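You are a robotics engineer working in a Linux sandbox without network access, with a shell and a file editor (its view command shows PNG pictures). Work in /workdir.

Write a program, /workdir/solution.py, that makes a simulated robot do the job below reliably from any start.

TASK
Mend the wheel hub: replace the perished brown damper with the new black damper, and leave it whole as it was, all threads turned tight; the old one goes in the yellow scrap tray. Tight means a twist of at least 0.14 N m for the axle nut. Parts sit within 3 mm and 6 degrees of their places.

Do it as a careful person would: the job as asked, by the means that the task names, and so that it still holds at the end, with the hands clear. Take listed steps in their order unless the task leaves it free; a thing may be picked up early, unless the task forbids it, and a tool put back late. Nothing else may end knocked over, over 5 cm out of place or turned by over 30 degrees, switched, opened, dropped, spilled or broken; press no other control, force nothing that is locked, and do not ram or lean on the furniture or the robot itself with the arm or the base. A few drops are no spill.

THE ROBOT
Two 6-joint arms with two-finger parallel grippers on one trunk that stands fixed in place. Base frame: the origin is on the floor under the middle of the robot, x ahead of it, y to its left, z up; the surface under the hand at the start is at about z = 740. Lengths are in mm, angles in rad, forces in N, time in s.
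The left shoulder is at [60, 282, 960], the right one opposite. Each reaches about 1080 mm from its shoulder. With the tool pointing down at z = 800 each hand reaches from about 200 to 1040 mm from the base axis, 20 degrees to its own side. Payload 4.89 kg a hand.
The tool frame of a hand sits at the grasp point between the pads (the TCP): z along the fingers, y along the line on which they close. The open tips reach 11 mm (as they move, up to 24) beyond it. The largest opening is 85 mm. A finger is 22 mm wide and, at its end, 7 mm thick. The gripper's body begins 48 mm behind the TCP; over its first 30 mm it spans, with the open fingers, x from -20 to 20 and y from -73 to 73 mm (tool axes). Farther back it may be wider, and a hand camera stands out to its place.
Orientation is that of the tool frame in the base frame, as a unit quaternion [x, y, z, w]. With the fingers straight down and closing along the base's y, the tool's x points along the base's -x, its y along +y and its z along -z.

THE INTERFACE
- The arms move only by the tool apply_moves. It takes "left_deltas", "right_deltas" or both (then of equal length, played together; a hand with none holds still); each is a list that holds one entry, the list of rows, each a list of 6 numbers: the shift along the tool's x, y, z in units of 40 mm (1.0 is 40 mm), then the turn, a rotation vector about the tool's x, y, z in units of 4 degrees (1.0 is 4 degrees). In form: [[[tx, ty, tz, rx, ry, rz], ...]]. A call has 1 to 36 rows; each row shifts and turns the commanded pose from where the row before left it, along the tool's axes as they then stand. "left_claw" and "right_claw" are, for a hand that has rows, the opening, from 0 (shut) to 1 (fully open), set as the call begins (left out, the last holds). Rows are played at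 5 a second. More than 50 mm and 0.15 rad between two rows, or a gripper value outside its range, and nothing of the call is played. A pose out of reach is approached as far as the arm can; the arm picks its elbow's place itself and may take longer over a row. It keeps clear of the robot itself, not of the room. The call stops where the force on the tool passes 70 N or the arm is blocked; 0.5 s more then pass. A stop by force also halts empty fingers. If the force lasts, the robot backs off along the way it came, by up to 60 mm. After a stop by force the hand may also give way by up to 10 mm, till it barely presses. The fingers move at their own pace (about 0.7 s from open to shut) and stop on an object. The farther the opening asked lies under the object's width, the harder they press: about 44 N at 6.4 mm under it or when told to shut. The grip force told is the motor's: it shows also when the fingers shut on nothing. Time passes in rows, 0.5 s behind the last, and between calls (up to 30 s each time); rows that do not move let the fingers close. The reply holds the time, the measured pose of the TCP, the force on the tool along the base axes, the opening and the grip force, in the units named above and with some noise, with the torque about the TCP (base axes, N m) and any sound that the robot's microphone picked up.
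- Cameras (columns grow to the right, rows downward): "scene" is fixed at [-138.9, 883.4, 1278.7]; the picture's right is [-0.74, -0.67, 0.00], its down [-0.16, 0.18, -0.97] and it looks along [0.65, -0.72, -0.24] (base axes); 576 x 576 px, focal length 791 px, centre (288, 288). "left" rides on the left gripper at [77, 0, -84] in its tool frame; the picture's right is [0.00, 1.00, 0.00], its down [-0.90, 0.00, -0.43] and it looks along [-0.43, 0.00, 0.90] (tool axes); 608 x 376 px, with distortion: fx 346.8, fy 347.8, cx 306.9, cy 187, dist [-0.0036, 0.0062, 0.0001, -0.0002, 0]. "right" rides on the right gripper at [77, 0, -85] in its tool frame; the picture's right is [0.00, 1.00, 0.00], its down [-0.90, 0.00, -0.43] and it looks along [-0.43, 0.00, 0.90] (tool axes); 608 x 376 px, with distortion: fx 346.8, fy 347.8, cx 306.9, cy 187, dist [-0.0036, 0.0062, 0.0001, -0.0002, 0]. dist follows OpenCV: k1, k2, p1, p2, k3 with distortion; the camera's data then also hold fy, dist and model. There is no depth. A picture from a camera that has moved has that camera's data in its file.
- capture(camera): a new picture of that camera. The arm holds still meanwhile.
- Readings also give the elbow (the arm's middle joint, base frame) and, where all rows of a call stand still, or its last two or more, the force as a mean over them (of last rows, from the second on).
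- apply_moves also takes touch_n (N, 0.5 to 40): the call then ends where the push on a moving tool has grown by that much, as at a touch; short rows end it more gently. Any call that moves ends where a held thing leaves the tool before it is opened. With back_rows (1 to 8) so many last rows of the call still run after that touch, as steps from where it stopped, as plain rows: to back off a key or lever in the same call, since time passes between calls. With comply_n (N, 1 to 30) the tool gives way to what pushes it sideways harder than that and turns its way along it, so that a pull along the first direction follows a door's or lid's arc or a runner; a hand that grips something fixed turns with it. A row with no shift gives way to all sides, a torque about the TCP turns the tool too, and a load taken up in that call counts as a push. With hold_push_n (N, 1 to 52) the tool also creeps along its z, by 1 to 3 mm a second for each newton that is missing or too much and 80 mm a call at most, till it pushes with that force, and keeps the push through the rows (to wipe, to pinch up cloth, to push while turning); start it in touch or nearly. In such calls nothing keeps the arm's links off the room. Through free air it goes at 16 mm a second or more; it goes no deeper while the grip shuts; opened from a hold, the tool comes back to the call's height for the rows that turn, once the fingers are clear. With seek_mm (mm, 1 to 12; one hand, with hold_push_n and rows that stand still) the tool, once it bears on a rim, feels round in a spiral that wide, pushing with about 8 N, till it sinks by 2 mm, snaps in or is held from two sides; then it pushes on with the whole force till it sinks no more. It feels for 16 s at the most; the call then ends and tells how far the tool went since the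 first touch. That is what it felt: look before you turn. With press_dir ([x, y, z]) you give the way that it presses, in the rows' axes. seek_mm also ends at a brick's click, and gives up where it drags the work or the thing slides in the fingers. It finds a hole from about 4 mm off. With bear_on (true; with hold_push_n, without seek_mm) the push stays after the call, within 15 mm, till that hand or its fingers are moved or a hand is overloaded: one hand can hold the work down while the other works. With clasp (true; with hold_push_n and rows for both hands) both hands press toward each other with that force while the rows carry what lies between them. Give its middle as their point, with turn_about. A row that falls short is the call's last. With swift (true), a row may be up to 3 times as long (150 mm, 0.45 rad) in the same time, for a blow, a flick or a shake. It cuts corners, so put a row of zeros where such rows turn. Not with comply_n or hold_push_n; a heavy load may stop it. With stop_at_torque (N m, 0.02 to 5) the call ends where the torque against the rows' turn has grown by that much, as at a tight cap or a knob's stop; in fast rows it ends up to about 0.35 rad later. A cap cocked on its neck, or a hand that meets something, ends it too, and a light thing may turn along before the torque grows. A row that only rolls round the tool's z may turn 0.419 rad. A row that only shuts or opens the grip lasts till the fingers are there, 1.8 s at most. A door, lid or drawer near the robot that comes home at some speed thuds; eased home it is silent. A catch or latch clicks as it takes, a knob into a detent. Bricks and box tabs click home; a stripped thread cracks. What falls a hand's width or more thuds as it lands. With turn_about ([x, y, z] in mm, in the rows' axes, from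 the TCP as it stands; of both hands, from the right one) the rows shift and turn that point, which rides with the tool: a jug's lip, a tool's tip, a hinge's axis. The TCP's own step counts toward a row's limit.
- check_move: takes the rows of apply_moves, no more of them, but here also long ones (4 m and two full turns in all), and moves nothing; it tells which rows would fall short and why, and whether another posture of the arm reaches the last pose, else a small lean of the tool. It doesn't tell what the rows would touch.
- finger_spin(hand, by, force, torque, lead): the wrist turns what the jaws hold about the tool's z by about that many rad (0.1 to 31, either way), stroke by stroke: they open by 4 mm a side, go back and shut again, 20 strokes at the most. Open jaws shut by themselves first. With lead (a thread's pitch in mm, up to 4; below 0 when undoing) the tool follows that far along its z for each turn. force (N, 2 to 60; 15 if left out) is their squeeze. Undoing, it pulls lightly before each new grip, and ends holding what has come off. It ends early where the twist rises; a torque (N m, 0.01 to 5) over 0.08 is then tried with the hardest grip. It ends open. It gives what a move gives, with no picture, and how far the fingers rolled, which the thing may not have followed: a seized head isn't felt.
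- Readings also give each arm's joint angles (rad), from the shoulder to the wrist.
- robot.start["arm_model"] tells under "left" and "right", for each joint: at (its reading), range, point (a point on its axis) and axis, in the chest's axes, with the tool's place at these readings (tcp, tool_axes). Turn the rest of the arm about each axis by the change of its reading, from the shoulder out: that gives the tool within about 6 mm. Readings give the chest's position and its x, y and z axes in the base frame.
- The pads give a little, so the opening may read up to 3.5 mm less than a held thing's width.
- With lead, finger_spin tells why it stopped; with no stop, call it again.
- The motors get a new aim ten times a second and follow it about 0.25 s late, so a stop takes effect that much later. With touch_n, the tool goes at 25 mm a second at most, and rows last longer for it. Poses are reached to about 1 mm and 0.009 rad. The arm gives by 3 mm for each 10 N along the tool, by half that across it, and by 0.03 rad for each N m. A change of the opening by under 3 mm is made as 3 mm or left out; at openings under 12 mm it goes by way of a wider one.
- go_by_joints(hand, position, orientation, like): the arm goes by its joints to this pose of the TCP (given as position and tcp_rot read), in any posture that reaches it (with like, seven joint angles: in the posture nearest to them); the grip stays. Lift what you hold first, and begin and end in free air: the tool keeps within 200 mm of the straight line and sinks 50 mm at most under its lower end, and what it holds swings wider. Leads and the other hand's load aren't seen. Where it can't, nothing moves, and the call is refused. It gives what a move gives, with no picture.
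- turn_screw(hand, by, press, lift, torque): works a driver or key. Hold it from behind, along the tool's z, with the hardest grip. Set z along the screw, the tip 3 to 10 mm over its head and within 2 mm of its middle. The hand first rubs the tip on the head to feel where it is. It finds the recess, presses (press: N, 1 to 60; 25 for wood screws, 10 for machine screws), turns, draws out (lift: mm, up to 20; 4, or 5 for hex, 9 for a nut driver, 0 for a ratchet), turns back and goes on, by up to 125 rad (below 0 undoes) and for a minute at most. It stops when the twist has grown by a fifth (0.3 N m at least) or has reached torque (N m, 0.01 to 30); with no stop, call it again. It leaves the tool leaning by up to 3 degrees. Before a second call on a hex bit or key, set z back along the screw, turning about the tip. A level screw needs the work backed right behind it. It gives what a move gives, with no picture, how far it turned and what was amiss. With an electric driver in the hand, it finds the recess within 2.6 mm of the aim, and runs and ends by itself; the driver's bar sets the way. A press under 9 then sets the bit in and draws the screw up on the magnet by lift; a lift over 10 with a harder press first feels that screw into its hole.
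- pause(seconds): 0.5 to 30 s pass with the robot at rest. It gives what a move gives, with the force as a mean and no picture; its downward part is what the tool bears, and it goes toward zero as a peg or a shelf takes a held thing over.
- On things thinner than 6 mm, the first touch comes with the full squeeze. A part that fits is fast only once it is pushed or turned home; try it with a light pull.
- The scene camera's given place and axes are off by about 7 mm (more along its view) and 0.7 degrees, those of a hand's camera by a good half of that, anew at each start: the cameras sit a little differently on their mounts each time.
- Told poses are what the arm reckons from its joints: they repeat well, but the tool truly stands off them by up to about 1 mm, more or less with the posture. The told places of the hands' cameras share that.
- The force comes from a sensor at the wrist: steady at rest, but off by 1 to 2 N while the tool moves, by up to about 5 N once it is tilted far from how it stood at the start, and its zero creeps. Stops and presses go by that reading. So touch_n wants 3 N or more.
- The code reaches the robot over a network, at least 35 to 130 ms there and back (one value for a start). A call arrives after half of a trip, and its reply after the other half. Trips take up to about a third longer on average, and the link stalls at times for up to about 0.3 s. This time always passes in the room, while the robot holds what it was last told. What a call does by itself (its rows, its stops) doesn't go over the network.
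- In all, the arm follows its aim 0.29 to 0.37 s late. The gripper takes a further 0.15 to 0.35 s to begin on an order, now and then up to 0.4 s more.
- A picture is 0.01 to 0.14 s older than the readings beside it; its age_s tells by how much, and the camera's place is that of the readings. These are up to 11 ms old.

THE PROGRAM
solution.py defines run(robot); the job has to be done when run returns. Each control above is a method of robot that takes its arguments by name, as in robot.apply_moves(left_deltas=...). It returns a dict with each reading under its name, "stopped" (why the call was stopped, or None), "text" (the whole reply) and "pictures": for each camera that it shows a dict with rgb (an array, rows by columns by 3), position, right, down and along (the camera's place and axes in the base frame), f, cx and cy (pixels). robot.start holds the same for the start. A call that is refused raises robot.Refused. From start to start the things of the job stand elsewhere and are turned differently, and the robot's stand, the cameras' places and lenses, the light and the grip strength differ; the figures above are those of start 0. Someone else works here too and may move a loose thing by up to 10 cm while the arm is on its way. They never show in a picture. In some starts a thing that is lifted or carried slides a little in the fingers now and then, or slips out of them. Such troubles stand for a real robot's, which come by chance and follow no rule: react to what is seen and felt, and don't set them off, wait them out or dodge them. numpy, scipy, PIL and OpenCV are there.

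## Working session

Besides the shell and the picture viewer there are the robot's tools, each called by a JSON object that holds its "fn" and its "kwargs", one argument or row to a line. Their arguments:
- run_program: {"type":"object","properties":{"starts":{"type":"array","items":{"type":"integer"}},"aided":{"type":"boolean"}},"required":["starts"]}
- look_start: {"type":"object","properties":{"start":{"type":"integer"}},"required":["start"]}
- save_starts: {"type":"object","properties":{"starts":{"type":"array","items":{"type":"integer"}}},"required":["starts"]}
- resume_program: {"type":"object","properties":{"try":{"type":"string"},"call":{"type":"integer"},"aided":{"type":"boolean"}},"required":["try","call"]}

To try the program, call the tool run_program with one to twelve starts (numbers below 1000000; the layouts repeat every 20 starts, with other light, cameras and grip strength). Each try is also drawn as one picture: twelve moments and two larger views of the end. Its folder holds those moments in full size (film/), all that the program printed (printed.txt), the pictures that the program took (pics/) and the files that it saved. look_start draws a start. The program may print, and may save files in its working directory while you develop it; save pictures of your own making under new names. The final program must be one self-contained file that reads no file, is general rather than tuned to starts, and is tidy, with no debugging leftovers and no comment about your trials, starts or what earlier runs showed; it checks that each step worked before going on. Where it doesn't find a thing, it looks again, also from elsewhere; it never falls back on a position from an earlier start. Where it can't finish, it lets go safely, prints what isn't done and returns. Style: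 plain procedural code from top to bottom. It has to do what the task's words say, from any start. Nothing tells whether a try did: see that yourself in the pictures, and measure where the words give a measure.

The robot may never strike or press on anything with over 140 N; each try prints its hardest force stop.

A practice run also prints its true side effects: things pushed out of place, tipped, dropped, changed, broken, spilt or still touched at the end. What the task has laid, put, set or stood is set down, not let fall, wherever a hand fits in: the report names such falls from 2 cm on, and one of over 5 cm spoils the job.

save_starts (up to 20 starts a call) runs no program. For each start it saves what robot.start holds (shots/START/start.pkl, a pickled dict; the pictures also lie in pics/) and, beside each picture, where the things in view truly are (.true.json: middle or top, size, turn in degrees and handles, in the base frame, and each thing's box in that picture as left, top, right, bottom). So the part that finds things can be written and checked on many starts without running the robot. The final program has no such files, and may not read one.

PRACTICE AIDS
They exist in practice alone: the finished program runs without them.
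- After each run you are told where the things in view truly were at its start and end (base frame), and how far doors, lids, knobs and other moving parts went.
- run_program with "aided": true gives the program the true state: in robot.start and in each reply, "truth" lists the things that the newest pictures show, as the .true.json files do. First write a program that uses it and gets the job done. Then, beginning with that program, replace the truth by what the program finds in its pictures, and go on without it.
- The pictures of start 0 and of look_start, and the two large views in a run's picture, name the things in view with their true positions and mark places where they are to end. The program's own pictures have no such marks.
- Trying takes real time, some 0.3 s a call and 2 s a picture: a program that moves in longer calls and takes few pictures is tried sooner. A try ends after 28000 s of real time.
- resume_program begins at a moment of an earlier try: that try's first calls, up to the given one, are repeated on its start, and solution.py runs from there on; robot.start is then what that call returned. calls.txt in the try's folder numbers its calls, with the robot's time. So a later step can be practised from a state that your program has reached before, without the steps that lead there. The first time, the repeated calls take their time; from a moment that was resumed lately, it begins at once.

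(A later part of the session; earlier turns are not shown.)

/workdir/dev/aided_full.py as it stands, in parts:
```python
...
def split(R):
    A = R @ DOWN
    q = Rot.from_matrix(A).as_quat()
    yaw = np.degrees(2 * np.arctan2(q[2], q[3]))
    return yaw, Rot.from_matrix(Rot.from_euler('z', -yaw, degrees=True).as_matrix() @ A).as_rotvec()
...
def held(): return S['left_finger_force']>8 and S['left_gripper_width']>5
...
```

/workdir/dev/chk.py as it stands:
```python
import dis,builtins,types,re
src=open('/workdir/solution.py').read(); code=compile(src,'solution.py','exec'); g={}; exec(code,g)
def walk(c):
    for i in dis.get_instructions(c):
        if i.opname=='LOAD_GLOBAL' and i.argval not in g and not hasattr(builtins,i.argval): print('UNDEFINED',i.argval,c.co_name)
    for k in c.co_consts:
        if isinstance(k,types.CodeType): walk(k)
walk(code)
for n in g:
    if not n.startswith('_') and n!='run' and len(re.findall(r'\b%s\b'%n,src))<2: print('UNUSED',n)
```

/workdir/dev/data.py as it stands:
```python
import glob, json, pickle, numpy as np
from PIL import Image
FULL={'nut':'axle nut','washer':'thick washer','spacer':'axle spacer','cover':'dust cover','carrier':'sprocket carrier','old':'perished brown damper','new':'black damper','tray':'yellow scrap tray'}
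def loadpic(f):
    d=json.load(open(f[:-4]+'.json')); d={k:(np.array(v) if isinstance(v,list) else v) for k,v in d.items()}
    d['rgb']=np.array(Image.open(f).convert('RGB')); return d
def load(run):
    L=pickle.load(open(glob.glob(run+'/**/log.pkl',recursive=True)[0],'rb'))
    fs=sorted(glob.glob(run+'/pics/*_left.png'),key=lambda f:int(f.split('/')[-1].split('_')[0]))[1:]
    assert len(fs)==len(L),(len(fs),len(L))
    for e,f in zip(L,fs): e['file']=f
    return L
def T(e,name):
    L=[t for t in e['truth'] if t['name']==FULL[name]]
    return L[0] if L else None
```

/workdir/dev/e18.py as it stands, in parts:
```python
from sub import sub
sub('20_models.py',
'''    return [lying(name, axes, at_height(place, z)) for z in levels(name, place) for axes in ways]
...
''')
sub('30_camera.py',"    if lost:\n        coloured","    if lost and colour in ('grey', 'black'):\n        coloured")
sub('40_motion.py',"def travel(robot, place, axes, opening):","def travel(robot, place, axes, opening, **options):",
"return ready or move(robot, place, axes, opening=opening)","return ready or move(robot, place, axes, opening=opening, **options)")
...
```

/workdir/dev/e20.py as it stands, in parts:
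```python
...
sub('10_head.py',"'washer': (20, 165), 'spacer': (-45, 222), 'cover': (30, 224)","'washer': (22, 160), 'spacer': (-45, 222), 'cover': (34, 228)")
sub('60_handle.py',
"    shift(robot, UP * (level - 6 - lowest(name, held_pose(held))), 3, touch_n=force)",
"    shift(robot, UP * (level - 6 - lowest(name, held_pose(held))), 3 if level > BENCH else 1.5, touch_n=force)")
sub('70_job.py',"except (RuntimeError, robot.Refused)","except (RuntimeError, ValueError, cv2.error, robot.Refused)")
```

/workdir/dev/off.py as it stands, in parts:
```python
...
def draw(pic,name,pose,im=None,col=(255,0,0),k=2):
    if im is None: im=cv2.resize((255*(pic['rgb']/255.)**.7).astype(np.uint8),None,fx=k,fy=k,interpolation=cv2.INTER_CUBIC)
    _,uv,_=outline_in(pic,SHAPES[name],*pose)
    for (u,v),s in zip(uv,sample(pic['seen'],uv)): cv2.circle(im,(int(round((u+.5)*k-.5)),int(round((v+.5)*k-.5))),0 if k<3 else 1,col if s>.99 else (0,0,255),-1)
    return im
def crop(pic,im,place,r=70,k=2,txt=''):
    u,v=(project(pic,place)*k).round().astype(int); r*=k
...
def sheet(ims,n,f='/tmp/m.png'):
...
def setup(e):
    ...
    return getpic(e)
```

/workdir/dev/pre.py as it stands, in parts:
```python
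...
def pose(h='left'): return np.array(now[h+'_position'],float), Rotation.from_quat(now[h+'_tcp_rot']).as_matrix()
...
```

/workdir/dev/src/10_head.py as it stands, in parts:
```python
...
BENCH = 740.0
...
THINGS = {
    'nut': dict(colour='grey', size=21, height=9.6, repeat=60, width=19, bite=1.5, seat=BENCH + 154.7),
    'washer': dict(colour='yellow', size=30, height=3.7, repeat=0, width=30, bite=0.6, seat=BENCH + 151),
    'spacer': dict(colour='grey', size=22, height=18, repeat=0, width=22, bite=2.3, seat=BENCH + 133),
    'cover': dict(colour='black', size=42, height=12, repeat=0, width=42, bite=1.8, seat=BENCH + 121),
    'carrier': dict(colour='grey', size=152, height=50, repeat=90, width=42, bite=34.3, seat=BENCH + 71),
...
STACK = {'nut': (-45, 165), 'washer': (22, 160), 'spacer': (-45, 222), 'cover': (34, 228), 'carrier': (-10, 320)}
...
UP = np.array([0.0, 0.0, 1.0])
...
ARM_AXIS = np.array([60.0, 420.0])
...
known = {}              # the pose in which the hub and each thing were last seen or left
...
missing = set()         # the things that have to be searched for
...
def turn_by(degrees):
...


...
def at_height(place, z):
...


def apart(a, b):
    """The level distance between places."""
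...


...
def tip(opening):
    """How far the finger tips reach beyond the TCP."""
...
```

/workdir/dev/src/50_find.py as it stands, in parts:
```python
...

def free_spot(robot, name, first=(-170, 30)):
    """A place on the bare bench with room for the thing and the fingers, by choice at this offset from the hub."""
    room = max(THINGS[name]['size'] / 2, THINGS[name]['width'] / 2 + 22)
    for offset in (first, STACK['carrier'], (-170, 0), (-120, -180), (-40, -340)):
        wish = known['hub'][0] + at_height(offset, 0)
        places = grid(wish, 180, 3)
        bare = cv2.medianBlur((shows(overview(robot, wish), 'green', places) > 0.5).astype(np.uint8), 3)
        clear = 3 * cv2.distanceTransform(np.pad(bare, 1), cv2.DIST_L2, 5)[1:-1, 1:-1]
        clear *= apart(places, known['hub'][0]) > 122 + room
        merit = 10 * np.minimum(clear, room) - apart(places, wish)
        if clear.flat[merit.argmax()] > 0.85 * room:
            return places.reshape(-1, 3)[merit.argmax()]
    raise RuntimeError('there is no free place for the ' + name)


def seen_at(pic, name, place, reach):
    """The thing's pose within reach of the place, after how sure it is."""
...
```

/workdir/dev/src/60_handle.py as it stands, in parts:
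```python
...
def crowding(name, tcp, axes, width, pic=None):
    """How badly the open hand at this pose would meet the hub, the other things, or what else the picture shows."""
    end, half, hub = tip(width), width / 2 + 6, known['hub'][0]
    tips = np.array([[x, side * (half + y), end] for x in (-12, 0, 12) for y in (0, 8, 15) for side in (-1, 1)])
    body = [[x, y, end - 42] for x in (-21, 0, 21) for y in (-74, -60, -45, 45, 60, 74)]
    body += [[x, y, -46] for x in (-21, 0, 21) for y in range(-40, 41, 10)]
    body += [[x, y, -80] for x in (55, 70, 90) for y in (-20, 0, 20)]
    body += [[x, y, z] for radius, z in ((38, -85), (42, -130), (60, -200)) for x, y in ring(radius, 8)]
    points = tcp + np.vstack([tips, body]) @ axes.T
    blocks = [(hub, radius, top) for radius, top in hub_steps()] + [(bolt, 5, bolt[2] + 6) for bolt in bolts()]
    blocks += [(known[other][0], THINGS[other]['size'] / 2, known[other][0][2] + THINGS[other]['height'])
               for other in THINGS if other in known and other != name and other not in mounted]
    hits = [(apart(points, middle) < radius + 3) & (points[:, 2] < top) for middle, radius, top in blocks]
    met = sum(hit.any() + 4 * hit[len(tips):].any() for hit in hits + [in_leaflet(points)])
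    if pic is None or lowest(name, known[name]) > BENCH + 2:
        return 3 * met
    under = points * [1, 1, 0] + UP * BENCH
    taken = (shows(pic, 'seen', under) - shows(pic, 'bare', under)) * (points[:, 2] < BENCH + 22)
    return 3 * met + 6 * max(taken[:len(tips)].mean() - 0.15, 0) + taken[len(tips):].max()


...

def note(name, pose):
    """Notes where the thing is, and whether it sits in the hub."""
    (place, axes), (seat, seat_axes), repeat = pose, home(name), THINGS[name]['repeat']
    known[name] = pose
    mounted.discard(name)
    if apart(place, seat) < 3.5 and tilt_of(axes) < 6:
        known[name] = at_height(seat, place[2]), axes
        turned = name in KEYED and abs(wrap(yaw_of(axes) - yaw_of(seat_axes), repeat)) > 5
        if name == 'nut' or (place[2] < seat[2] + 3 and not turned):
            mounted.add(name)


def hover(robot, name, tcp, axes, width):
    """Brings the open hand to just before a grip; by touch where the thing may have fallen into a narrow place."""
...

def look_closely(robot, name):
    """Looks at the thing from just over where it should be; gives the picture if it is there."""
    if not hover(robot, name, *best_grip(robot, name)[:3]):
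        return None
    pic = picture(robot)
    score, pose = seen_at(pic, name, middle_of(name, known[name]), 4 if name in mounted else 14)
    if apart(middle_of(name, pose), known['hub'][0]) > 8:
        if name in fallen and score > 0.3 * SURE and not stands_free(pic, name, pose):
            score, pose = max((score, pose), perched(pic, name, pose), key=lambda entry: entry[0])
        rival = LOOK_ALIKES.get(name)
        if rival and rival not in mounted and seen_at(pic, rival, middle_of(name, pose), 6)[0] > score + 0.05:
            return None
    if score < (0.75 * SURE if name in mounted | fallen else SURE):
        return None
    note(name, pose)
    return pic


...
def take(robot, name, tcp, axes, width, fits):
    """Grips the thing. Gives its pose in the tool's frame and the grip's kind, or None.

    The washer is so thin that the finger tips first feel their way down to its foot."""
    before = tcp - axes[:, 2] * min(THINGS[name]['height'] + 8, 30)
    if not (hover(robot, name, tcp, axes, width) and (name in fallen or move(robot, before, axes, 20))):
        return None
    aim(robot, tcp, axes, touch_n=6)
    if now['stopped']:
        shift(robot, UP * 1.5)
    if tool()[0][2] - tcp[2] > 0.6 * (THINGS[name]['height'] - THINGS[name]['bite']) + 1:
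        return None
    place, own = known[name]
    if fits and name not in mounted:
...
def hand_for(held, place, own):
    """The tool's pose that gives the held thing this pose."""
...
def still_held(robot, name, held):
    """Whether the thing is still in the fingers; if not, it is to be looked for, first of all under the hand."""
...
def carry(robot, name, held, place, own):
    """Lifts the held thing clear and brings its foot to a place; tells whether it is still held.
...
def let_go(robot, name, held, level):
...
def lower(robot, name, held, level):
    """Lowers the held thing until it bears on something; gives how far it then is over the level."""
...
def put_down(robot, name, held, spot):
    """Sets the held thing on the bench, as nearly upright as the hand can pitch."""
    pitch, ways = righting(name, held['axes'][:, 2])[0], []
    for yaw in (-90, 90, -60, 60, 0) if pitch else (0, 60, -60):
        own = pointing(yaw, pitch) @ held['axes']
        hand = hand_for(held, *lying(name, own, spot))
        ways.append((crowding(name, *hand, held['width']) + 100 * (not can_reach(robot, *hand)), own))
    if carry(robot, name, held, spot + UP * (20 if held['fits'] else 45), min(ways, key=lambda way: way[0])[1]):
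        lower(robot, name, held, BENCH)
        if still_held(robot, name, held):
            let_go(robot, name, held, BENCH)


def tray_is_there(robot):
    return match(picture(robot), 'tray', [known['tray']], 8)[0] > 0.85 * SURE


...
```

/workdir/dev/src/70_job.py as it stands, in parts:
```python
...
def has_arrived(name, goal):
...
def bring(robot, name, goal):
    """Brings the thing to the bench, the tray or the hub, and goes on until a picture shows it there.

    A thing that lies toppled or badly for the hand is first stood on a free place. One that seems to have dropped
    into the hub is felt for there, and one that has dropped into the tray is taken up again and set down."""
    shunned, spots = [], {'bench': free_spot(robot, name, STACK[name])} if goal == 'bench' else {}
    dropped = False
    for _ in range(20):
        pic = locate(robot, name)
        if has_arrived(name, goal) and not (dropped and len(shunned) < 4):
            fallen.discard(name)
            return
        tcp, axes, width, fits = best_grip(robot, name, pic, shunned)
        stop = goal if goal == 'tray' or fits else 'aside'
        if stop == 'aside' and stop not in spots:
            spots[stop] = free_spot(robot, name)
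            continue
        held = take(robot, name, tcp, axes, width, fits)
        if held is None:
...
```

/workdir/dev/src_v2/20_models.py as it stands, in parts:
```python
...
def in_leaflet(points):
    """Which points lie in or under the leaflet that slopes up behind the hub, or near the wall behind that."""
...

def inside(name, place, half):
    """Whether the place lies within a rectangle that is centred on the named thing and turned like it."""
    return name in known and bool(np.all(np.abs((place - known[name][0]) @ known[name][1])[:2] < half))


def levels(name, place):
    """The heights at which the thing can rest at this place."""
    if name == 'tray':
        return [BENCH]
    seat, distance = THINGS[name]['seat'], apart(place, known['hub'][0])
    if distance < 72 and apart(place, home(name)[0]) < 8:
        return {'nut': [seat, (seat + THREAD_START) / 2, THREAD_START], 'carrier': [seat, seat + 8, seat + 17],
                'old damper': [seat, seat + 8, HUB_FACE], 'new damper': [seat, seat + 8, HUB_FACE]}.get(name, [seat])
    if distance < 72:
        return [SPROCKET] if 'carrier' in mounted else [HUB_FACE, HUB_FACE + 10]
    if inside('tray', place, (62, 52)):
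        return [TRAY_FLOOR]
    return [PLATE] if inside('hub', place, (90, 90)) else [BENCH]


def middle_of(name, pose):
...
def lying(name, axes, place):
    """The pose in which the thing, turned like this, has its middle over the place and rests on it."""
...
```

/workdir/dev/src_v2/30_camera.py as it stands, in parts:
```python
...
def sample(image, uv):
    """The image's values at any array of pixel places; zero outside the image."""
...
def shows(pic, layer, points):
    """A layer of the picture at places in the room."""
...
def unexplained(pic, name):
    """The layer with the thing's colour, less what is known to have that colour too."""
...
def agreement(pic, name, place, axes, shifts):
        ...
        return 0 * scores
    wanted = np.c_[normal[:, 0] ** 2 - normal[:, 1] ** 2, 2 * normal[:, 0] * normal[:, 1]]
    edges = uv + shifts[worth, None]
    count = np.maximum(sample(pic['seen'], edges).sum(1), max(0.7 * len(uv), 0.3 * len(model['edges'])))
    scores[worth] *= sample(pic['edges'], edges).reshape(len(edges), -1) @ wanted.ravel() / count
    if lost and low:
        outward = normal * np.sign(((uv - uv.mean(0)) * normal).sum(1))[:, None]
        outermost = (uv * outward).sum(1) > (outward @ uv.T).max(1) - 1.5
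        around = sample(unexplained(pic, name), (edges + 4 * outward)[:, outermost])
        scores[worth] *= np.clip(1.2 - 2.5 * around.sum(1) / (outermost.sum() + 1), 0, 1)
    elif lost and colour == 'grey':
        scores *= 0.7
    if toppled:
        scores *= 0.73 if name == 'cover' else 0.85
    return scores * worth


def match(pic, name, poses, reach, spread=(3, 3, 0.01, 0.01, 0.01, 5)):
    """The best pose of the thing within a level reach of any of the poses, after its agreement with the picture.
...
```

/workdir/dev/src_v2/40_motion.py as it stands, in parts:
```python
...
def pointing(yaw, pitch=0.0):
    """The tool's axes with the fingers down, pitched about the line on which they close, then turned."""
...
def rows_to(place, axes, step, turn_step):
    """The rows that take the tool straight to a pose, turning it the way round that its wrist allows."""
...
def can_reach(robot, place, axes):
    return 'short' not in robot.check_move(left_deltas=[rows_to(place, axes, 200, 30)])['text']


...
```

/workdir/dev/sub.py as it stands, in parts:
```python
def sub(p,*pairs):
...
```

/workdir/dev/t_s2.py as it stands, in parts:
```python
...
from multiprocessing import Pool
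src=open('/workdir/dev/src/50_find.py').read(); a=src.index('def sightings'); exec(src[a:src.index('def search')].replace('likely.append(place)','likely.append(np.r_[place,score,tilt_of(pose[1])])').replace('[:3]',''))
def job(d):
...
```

```bash
cd /workdir/dev; cat > /tmp/a.py <<'E'
exec(open('/workdir/dev/off.py').read())
ims=[]
for a in '025_start86:44 025_start93:44 025_start82:48 022_start56:50 025_start86:45 025_start82:51'.split():
    d,i=a.split(':'); e=load('/workdir/runs/'+d)[int(i)]; n=e['name']; missing.clear(); missing.add(n); pic=setup(e)
    s,p=seen_at(pic,n,middle_of(n,known[n]),14)
    q=lying(n,p[1]@turn_by([180,0,0]),at_height(middle_of(n,p),BENCH)); s2,q=match(pic,n,[q],4); print(a,'%.2f %.2f'%(s,s2))
    im=cv2.resize((255*np.clip(pic['rgb']/150.,0,1)**.7).astype(np.uint8),None,fx=4,fy=4,interpolation=cv2.INTER_CUBIC)
    ims.append(crop(pic,draw(pic,n,q if a[-2:]=='44' else p,im,k=4),middle_of(n,p),52,4,a))
sheet(ims,3)
E
python3 /tmp/a.py
```

```text
025_start86:44 0.48 0.44
025_start93:44 0.45 0.43
025_start82:48 0.50 0.37
022_start56:50 0.56 0.50
025_start86:45 0.67 0.39
025_start82:51 0.52 0.32
```

View /tmp/m.png

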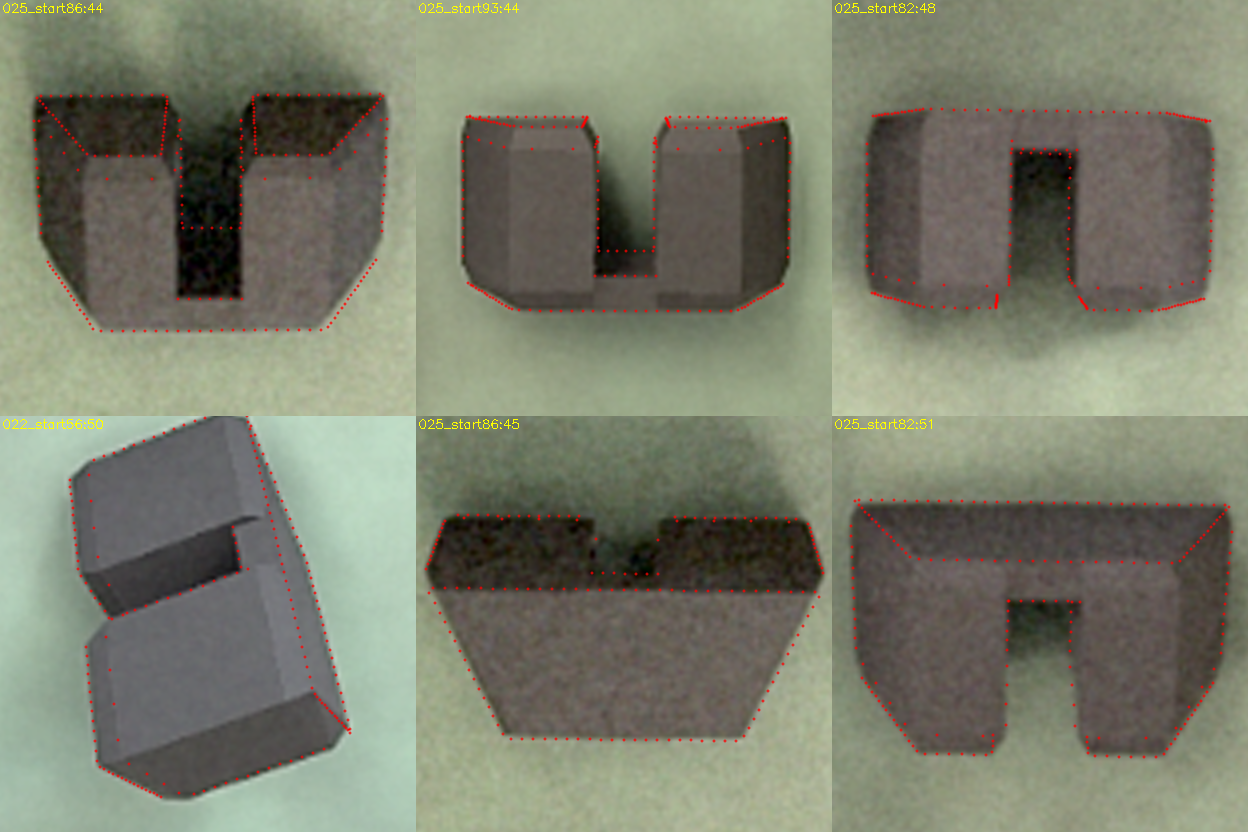

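```bash
cd /workdir/dev; python3 tk.py 025_start81 638 850 1000; python3 tk.py 025_start88 140 500 900;  python3 tk.py 025_start91 274 480 900; python3 - <<'E'
import pickle
o=pickle.load(open('../runs/021_start37/chk.pkl','rb'))
L=[e[4] for e in o if 'short' in e[4] and 'last pose' not in e[4]]; print(len(L),L[:2])
E
grep -E "sightings|seen_at" ../runs/025_start88/log.txt | awk '$1>140' | head -8 | cut -c1-170
```

```text
== 025_start81 
648#65 see 0.55 -3,0,861 t0{339,-733 z0 t0}; grip 0,-1,885 y-0 w11.5; grip 0,0,884 y-0 w54.2; 
659#66 see 0.54 -3,0,861 t0; 
672#68 see 0.55 -5,1,861 t0; 
684#70 see 0.53 -7,-2,861 t0; 
699#72 see 0.53 -7,-1,861 t0; 
715#74 see 0.52 -7,-2,861 t0; 
732#76 see 0.54 -6,-2,861 t0; 
749#78 see 0.53 -7,-2,861 t0; grip -7,-1,885 y-0 w11.5; grip -7,-1,885 y-0 w54.2; 
809#92 see 0.16 28,-30,852 t180; per 0.22 29,-30,851 t170; 
847#102 see 0.54 -3,0,861 t0
== 025_start88 
209#32 see 0.21 -13,75,850 t90{121,257 z735 t90}; per 0.31 -13,78,862 t96; 
227#36 see 0.14 20,0,850 t90; per 0.16 25,2,866 t94; 
247#40 see 0.09 139,-101,749 t90; 
262#42 see 0.03 -254,342,749 t90; 
278#44 see 0.03 -253,-336,749 t90; 
341#61 see 0.11 136,-102,749 t90; 
382#71 see 0.27 -258,380,749 t90; per 0.37 -258,391,765 t90; 
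397#73 see 0.11 -250,382,749 t90; 
485#101 see 0.03 -254,-338,749 t90
== 025_start91 
291#31 see 0.30 -68,-242,770 t180{-77,-227 z742 t55}; per 0.32 -67,-242,770 t177; grip -70,-235,774 y104 w32.3{-72,-227 z742 t51}; grip -70,-235,774 y104 w62.4; 
311#32 see 0.24 -54,-244,763 t90; per 0.24 -54,-243,762 t90; 
346#40 see 0.26 66,-18,767 t90; per 0.27 68,-14,777 t115; 
357#42 see 0.26 -77,-214,770 t180; per 0.35 -76,-214,769 t163; 
377#45 see 0.10 89,85,767 t90; 
412#51 see 0.12 69,-89,767 t90; 
448#57 see 0.33 -74,-201,755 t90; per 0.36 -77,-199,758 t85; aim> -72,-190,790 y80 w61.9!{-72,-229 z743 t50}; 
475#58 see 0.29 -65,-218,763 t90; per 0.39 -64,-223,780 t91
0 []
 145.2    sightings nut [] (1.1s)
 147.8    sightings nut [[560.0, 459.0, 750.0]] (1.4s)
 151.4    seen_at nut 0.21 [564.8 465.4 749.6] y177.1 t90.0 T[559.0, 461.0] z735.0 y76 t90 (0.1s)
 153.2    sightings nut [] (0.4s)
 155.6    sightings nut [[183.0, -144.0, 750.0], [184.0, 524.0, 750.0]] (0.7s)
 159.1    seen_at nut 0.12 [ 176.3 -150.   749.6] y-29.9 t90.0 T[559.0, 461.0] z735.0 y76 t90 (0.1s)
 164.1    seen_at nut 0.13 [178.9 524.  749.6] y-3.9 t90.0 T[559.0, 461.0] z735.0 y76 t90 (0.1s)
 168.9    sightings nut [] (0.4s)
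```

```bash
cd /workdir/dev; cat > /tmp/a.py <<'E'
exec(open('/workdir/dev/off.py').read())
ims=[]
for d,n,ts in (('025_start88','nut',(147.8,151.4)),('025_start91','old damper',(291,357)),('025_start84','old damper',(340,350))):
    L=load('/workdir/runs/'+d)
    for t in ts:
        i=min(range(len(L)),key=lambda i:abs(L[i]['t']-t)); e=L[i]; pic=setup(e); tt=T(e,n)
        im=cv2.resize((255*(pic['rgb']/255.)**.7).astype(np.uint8),None,fx=2,fy=2,interpolation=cv2.INTER_CUBIC)
        ims.append(cv2.resize(crop(pic,im,np.array(tt['centre']),50 if n=='nut' else 120,2,'%s %d'%(d,i)),(300,300)))
sheet(ims,3)
E
python3 /tmp/a.py;  python3 tk.py 025_start84 320 400 600; python3 tk.py 025_start91 480 600 600; python3 tk.py 025_start97 332 560 900
```

```text
== 025_start84 
338#39 see 0.59 59,-225,770 t180{57,-224 z744 t180}; per 0.57 59,-224,768 t177; grip 56,-218,774 y117 w51.5{57,-226 z744 t180}
== 025_start91 aim> -74,-237,807 y12 w35.3!{-72,-229 z742 t52}; 
493#59 see 0.24 -84,-234,755 t90; per 0.52 -87,-229,755 t69; grip -75,-236,787 y-158 w39.7{-70,-227 z741 t51}; grip -75,-237,789 y-158 w61.9{-59,-224 z744 t90}; 
534#62 see 0.55 -71,-225,755 t90; per 0.57 -72,-225,757 t89; 
543#63 see 0.68 33,-122,740 t0{32,-121 z740 t0}; 
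557#65 see 0.69 32,-122,740 t0; grip 17,-133,774 y-145 w49.6{33,-121 z740 t1}; drop -168,8,774 y-90 w62.4{-168,28 z740 t0}; 
588#66 see 0.69 -167,27,740 t0; grip -167,19,778 y92 w49.6{-167,28 z740 t0}
== 025_start97 
353#38 see 0.29 56,-100,766 t180{57,-99 z737 t162}; per 0.38 58,-104,772 t178; 
370#40 see 0.39 56,-102,740 t0; per 0.50 54,-99,744 t10; grip 57,-102,786 y-37 w23.5{56,-100 z737 t163}; drop -168,29,786 y0 w35.7{-174,32 z740 t180}; 
405#41 see 0.53 -174,31,766 t180; grip -173,50,766 y89 w49.6{-174,31 z740 t180}; drop -170,52,956 y-45 w62.1{-182,64 z740 t0}; 
478#42 see 0.18 -181,62,740 t0; 
495#45 see 0.62 -182,63,740 t0; grip -184,65,778 y-41 w49.6; drop -181,30,807 y-0 w62.1{-187,31 z740 t0}; 
530#46 see 0.16 -171,33,751 t90; 
546#49 see 0.64 -188,30,740 t0; grip -189,30,777 y1 w49.6{-187,30 z740 t0}
```

View /tmp/m.png

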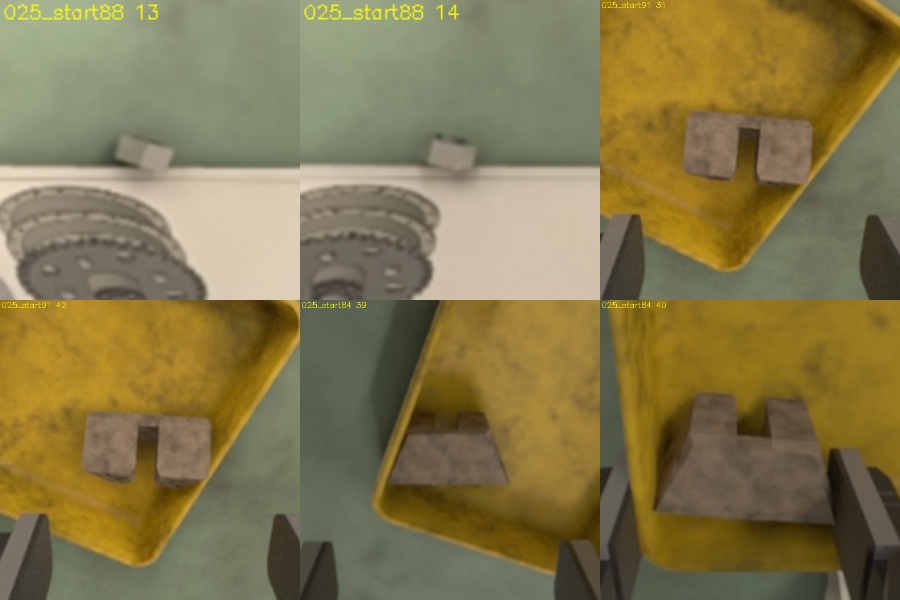

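```bash
cd /workdir/dev; cat > e21.py <<'E'
from sub import sub
sub('20_models.py',
('def inside','def levels'),'''def inside(name, places, half):
    """Which places lie within a rectangle that is centred on the named thing and turned like it."""
    return name in known and np.all(np.abs((places - known[name][0]) @ known[name][1])[..., :2] < half, axis=-1)


def past_tray_wall(place, points):
    """Which points lie in the tray's wall or on its other side from the place."""
    if inside('tray', place, (63, 53)):
        return ~inside('tray', points, (61, 51)) & (points[:, 2] < BENCH + 36)
    return inside('tray', points, (68, 58)) & (points[:, 2] < BENCH + 36)


''')
sub('30_camera.py',
'''        around = sample(unexplained(pic, name), (edges + 4 * outward)[:, outermost])
        scores[worth] *= np.clip(1.2 - 2.5 * around.sum(1) / (outermost.sum() + 1), 0, 1)
''','''        around = (edges + 4 * outward)[:, outermost]
        alike = sample(unexplained(pic, name), around) * sample(pic[colour], around)
        scores[worth] *= np.clip(1.4 - 2.5 * alike.sum(1) / (outermost.sum() + 1), 0, 1)
''')
sub('40_motion.py',
"    return 'short' not in robot.check_move(left_deltas=[rows_to(place, axes, 200, 30)])['text']",
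'''    """Whether the arm can bring the tool to this pose: the last row of the way there must not fall short."""
    rows = rows_to(place, axes, 200, 60)
    return f' {len(rows)} (row' not in robot.check_move(left_deltas=[rows])['text']''')
sub('50_find.py',
('def free_spot','    room ='),'''def free_spot(robot, name, first=(-160, 30), nearest=420):
    """A place on the bare bench with room for the thing and the fingers, by choice at this offset from the hub.

    It is no nearer to the arm's axis than given, since the hand cannot pitch close to the robot."""
''',
"clear *= apart(places, known['hub'][0]) > 122 + room","clear *= (apart(places, known['hub'][0]) > 122 + room) & (apart(places, ARM_AXIS) > nearest)")
sub('60_handle.py',
"               for other in THINGS if other in known and other != name and other not in mounted]","               for other in THINGS.keys() & known.keys() - mounted - {name, 'tray'}]",
"    met = sum(hit.any() + 4 * hit[len(tips):].any() for hit in hits + [in_leaflet(points)])",
"    hits += [in_leaflet(points), past_tray_wall(tcp + end * axes[:, 2], points)]\n    met = sum(hit.any() + 4 * hit[len(tips):].any() for hit in hits)",
"def look_closely(",'''def by_its_slot(pic, name, pose):
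    """The pose of a damper that lies on its side, turned round if the picture shows its slot at the other end."""
    place, axes = pose
    side = 11.5 * np.sign(axes[2, 0])
    marks = place + np.array([[[side, y, z] for y in (-10, 0, 10)] for z in (3, 23)]) @ axes.T
    foot, top = np.abs(np.diff(np.log(shows(pic, 'image', marks) + 6), axis=1)).sum(2).min(1)
    return pose if top >= foot else (place + THINGS[name]['height'] * axes[:, 2], axes @ turn_by([180, 0, 0]))


def look_closely(''',
"    note(name, pose)\n    return pic","    note(name, by_its_slot(pic, name, pose) if 'damper' in name and abs(pose[1][2, 0]) > 0.8 else pose)\n    return pic",
'''    if not (hover(robot, name, tcp, axes, width) and''','''    tips = tcp + tip(width) * axes[:, 2]
    if past_tray_wall(tips, tips + np.outer([-1, 1], (width / 2 + 6) * axes[:, 1])).any():
        return None
    if not (hover(robot, name, tcp, axes, width) and''',
('    for yaw in (-90, 90, -60','def tray_is_there'),'''    for yaw in range(-150, 181, 30):
        own = pointing(yaw, pitch) @ held['axes']
        hand = hand_for(held, *lying(name, own, spot))
        ways.append((crowding(name, *hand, held['width']) + abs(yaw) / 200, own, hand))
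    for _, own, hand in sorted(ways, key=lambda way: way[0]):
        if can_reach(robot, *hand):
            if not carry(robot, name, held, spot + UP * (20 if held['fits'] else 45), own):
                return
            gap = lower(robot, name, held, BENCH)
            if not still_held(robot, name, held):
                return
            if gap < 16:
                let_go(robot, name, held, BENCH)
                return
    raise RuntimeError('the ' + name + ' cannot be set down')


''')
sub('70_job.py',
"free_spot(robot, name, STACK[name])","free_spot(robot, name, STACK[name], 300)",
"        if has_arrived(name, goal) and not (dropped and len(shunned) < 4):\n",
"        if has_arrived(name, goal) and (not dropped or goal == 'tray' and len(shunned) > 3):\n            if dropped:\n                print('The old damper has slipped into the tray, where the fingers cannot get at it.')\n")
E
python3 e21.py; ./build.sh; python3 t_s2.py 020 3 | tail -42 | cut -c1-70 | paste - - | column -t -s$'\t' | cut -c1-150
```

```text
1370 solution.pybash: column: command not found
```

```bash
cd /workdir && wc -l dev/src/*.py && cat dev/build.sh && cat dev/x_slip.py && cat dev/shim.py
```

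```text
  108 dev/src/10_head.py
  168 dev/src/20_models.py
  232 dev/src/30_camera.py
  103 dev/src/40_motion.py
  171 dev/src/50_find.py
  450 dev/src/60_handle.py
   76 dev/src/70_job.py
 1308 total
#!/bin/bash
cd /workdir; cat dev/src/*.py > solution.py
[ "$1" = final ] || cat $1 dev/shim.py >> solution.py
python3 dev/chk.py; wc -l solution.py; awk 'length>120{print FILENAME": "FNR}' dev/src/*.py
# ---- practice only: let things go on the way and go on with the job
_move=move; _RNG={}
_P={'nut':.16,'washer':.06,'spacer':.25,'cover':.12,'carrier':.0,'old damper':.15,'new damper':.25}
def move(robot, place, axes, step=45, **options):
    f=sys._getframe(1)
    if f.f_code.co_name=='carry':
        rng=_RNG.setdefault('r',np.random.default_rng(int(np.asarray(robot.start['pictures']['left']['rgb']).sum())))
        n,held=f.f_locals['name'],f.f_locals['held']
        if held['fits'] and _RNG.get(n,0)<2 and place[2]>tool()[0][2]-5 and rng.random()<2*_P[n]*(.2 if apart(place,known['hub'][0])+apart(tool()[0],known['hub'][0])<9 else 1):
            _RNG[n]=_RNG.get(n,0)+1
            rows=rows_to(place,axes,step,8); k=rng.integers(1,len(rows)+1)
            if play(robot,rows[:k]):
                play(robot,(rows[k:k+2] if place[2]<tool()[0][2]+5 else [])+[[0]*6]*2,held['width']+12)
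                _EV.append('%.0f DROP %s %s'%(now['t'],n[:3],(tool()[0]-known['hub'][0]).round().astype(int).tolist()))
            return False
    return _move(robot,place,axes,step,**options)


# ---- dev shim
import pickle, sys, traceback, time as _time
_FULL={'nut':'axle nut','washer':'thick washer','spacer':'axle spacer','cover':'dust cover','carrier':'sprocket carrier','old damper':'perished brown damper','new damper':'black damper','tray':'yellow scrap tray'}
_LOG=[]; _F=[]; _EV=[]
def _w(s):
    _F[0].write('%6.1f %s\n'%(now.get('t',0),s)); _F[0].flush()
def _stack():
    f=sys._getframe(2); o=[]; nm=''
    while f and f.f_code.co_name!='run':
        if not f.f_code.co_name.startswith('_') and f.f_code.co_name not in('play','picture','<lambda>'):
            o.append(f.f_code.co_name)
            if isinstance(f.f_locals.get('name'),str): nm=f.f_locals['name']
        f=f.f_back
    return '>'.join(o[::-1]),nm
def _tr(n):
    L=[t for t in now.get('truth') or [] if t['name']==_FULL.get(n)]
    return 'T%s z%s y%.0f t%.0f'%(L[0]['centre'][:2],L[0]['foot_top_z'][0],L[0]['yaw'],L[0]['tilt']) if L else 'T-'
class _R:
    def __init__(s,r): s.r=r; s.start=r.start; s.Refused=r.Refused
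    def __getattr__(s,k):
        def _call(**kw):
            st,nm=_stack(); r=getattr(s.r,k)(**kw)
            if k=='check_move':
                if 'short' in r['text']: _w('CHECK %s %s'%(st,r['text'][22:90]))
            elif k=='capture':
                now['truth']=r.get('truth')
                _LOG.append(dict(tag=st+' '+nm,name=nm,p=tool()[0],R=tool()[1],w=now['left_gripper_width'],truth=r.get('truth'),t=now['t'],mount=mount.copy(),known=dict(known),mounted=set(mounted),fallen=set(fallen)))
                pickle.dump(_LOG,open('log.pkl','wb')); _w('PIC %d %s %s'%(len(_LOG)-1,st,nm))
            else:
                now.update(r); p,R=tool()
                ex='; '.join(l for l in r['text'].split('\n') if not l.startswith(('left_','right_','chest','t:','left joints','right joints')))
                _w('%s [%s] p%s y%.0f w%.1f g%.0f F%s Mz%.2f %s %s'%(st,nm,p.round(1),yaw_of(R@DOWN),r['left_gripper_width'],r['left_finger_force'],r['left_wrist_force'],r['left_moment'][2],_tr(nm or 'nut'),ex[:200]))
                if 'left the tool' in (r['stopped'] or ''): _EV.append('%.0f SLIP %s %s %s'%(now['t'],nm,(p-known['hub'][0]).round(),_tr(nm)))
            return r
        return _call
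def _wrapf(n,fmt):
    f=globals()[n]
    def _g(*a,**k):
        t0=_time.process_time(); r=f(*a,**k); s=fmt(a,r,sys._getframe(1).f_code.co_name)
        if s: _w('   %s %s (%.1fs)'%(n,s,_time.process_time()-t0))
        return r
    globals()[n]=_g
def _fm(a,r,c): return c not in('seen_at','sightings') and '%s %.2f %s y%.1f t%.1f %s'%(a[1],r[0],r[1][0].round(1),yaw_of(r[1][1]),tilt_of(r[1][1]),_tr(a[1]))
def _ev(n):
    f=globals()[n]
    def _g(*a,**k):
        _EV.append('%.0f %s %s'%(now['t'],n,a[1] if len(a)>1 else '')); return f(*a,**k)
    globals()[n]=_g
_wrapf('match',_fm); _wrapf('seen_at',_fm)
_wrapf('sightings',lambda a,r,c:'%s %s'%(a[1],np.round(r).tolist())); _wrapf('hub_in',lambda a,r,c:'%.3f %s'%r)
_wrapf('calibrate',lambda a,r,c:'%s %s %s'%(r,known.get('hub',[0])[0],mount.round(2))); _wrapf('free_spot',lambda a,r,c:'%s %s'%(a[1],(r-known['hub'][0]).round()))
_wrapf('twist_borne',lambda a,r,c:_EV.append('twist %.2f'%r) or '%.2f'%r)
for _n in ('feel_home',):
    if _n in globals(): _ev(_n)
_run=run
def run(robot):
    _F[:]=[open('log.txt','w')]; _LOG.clear(); _EV.clear()
    try: _run(_R(robot))
    except Exception: print(traceback.format_exc()[-900 if sys.exc_info()[0] is not RuntimeError else -50:])
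    print('t',now['t'],'; '.join(_EV)[-600:])
```

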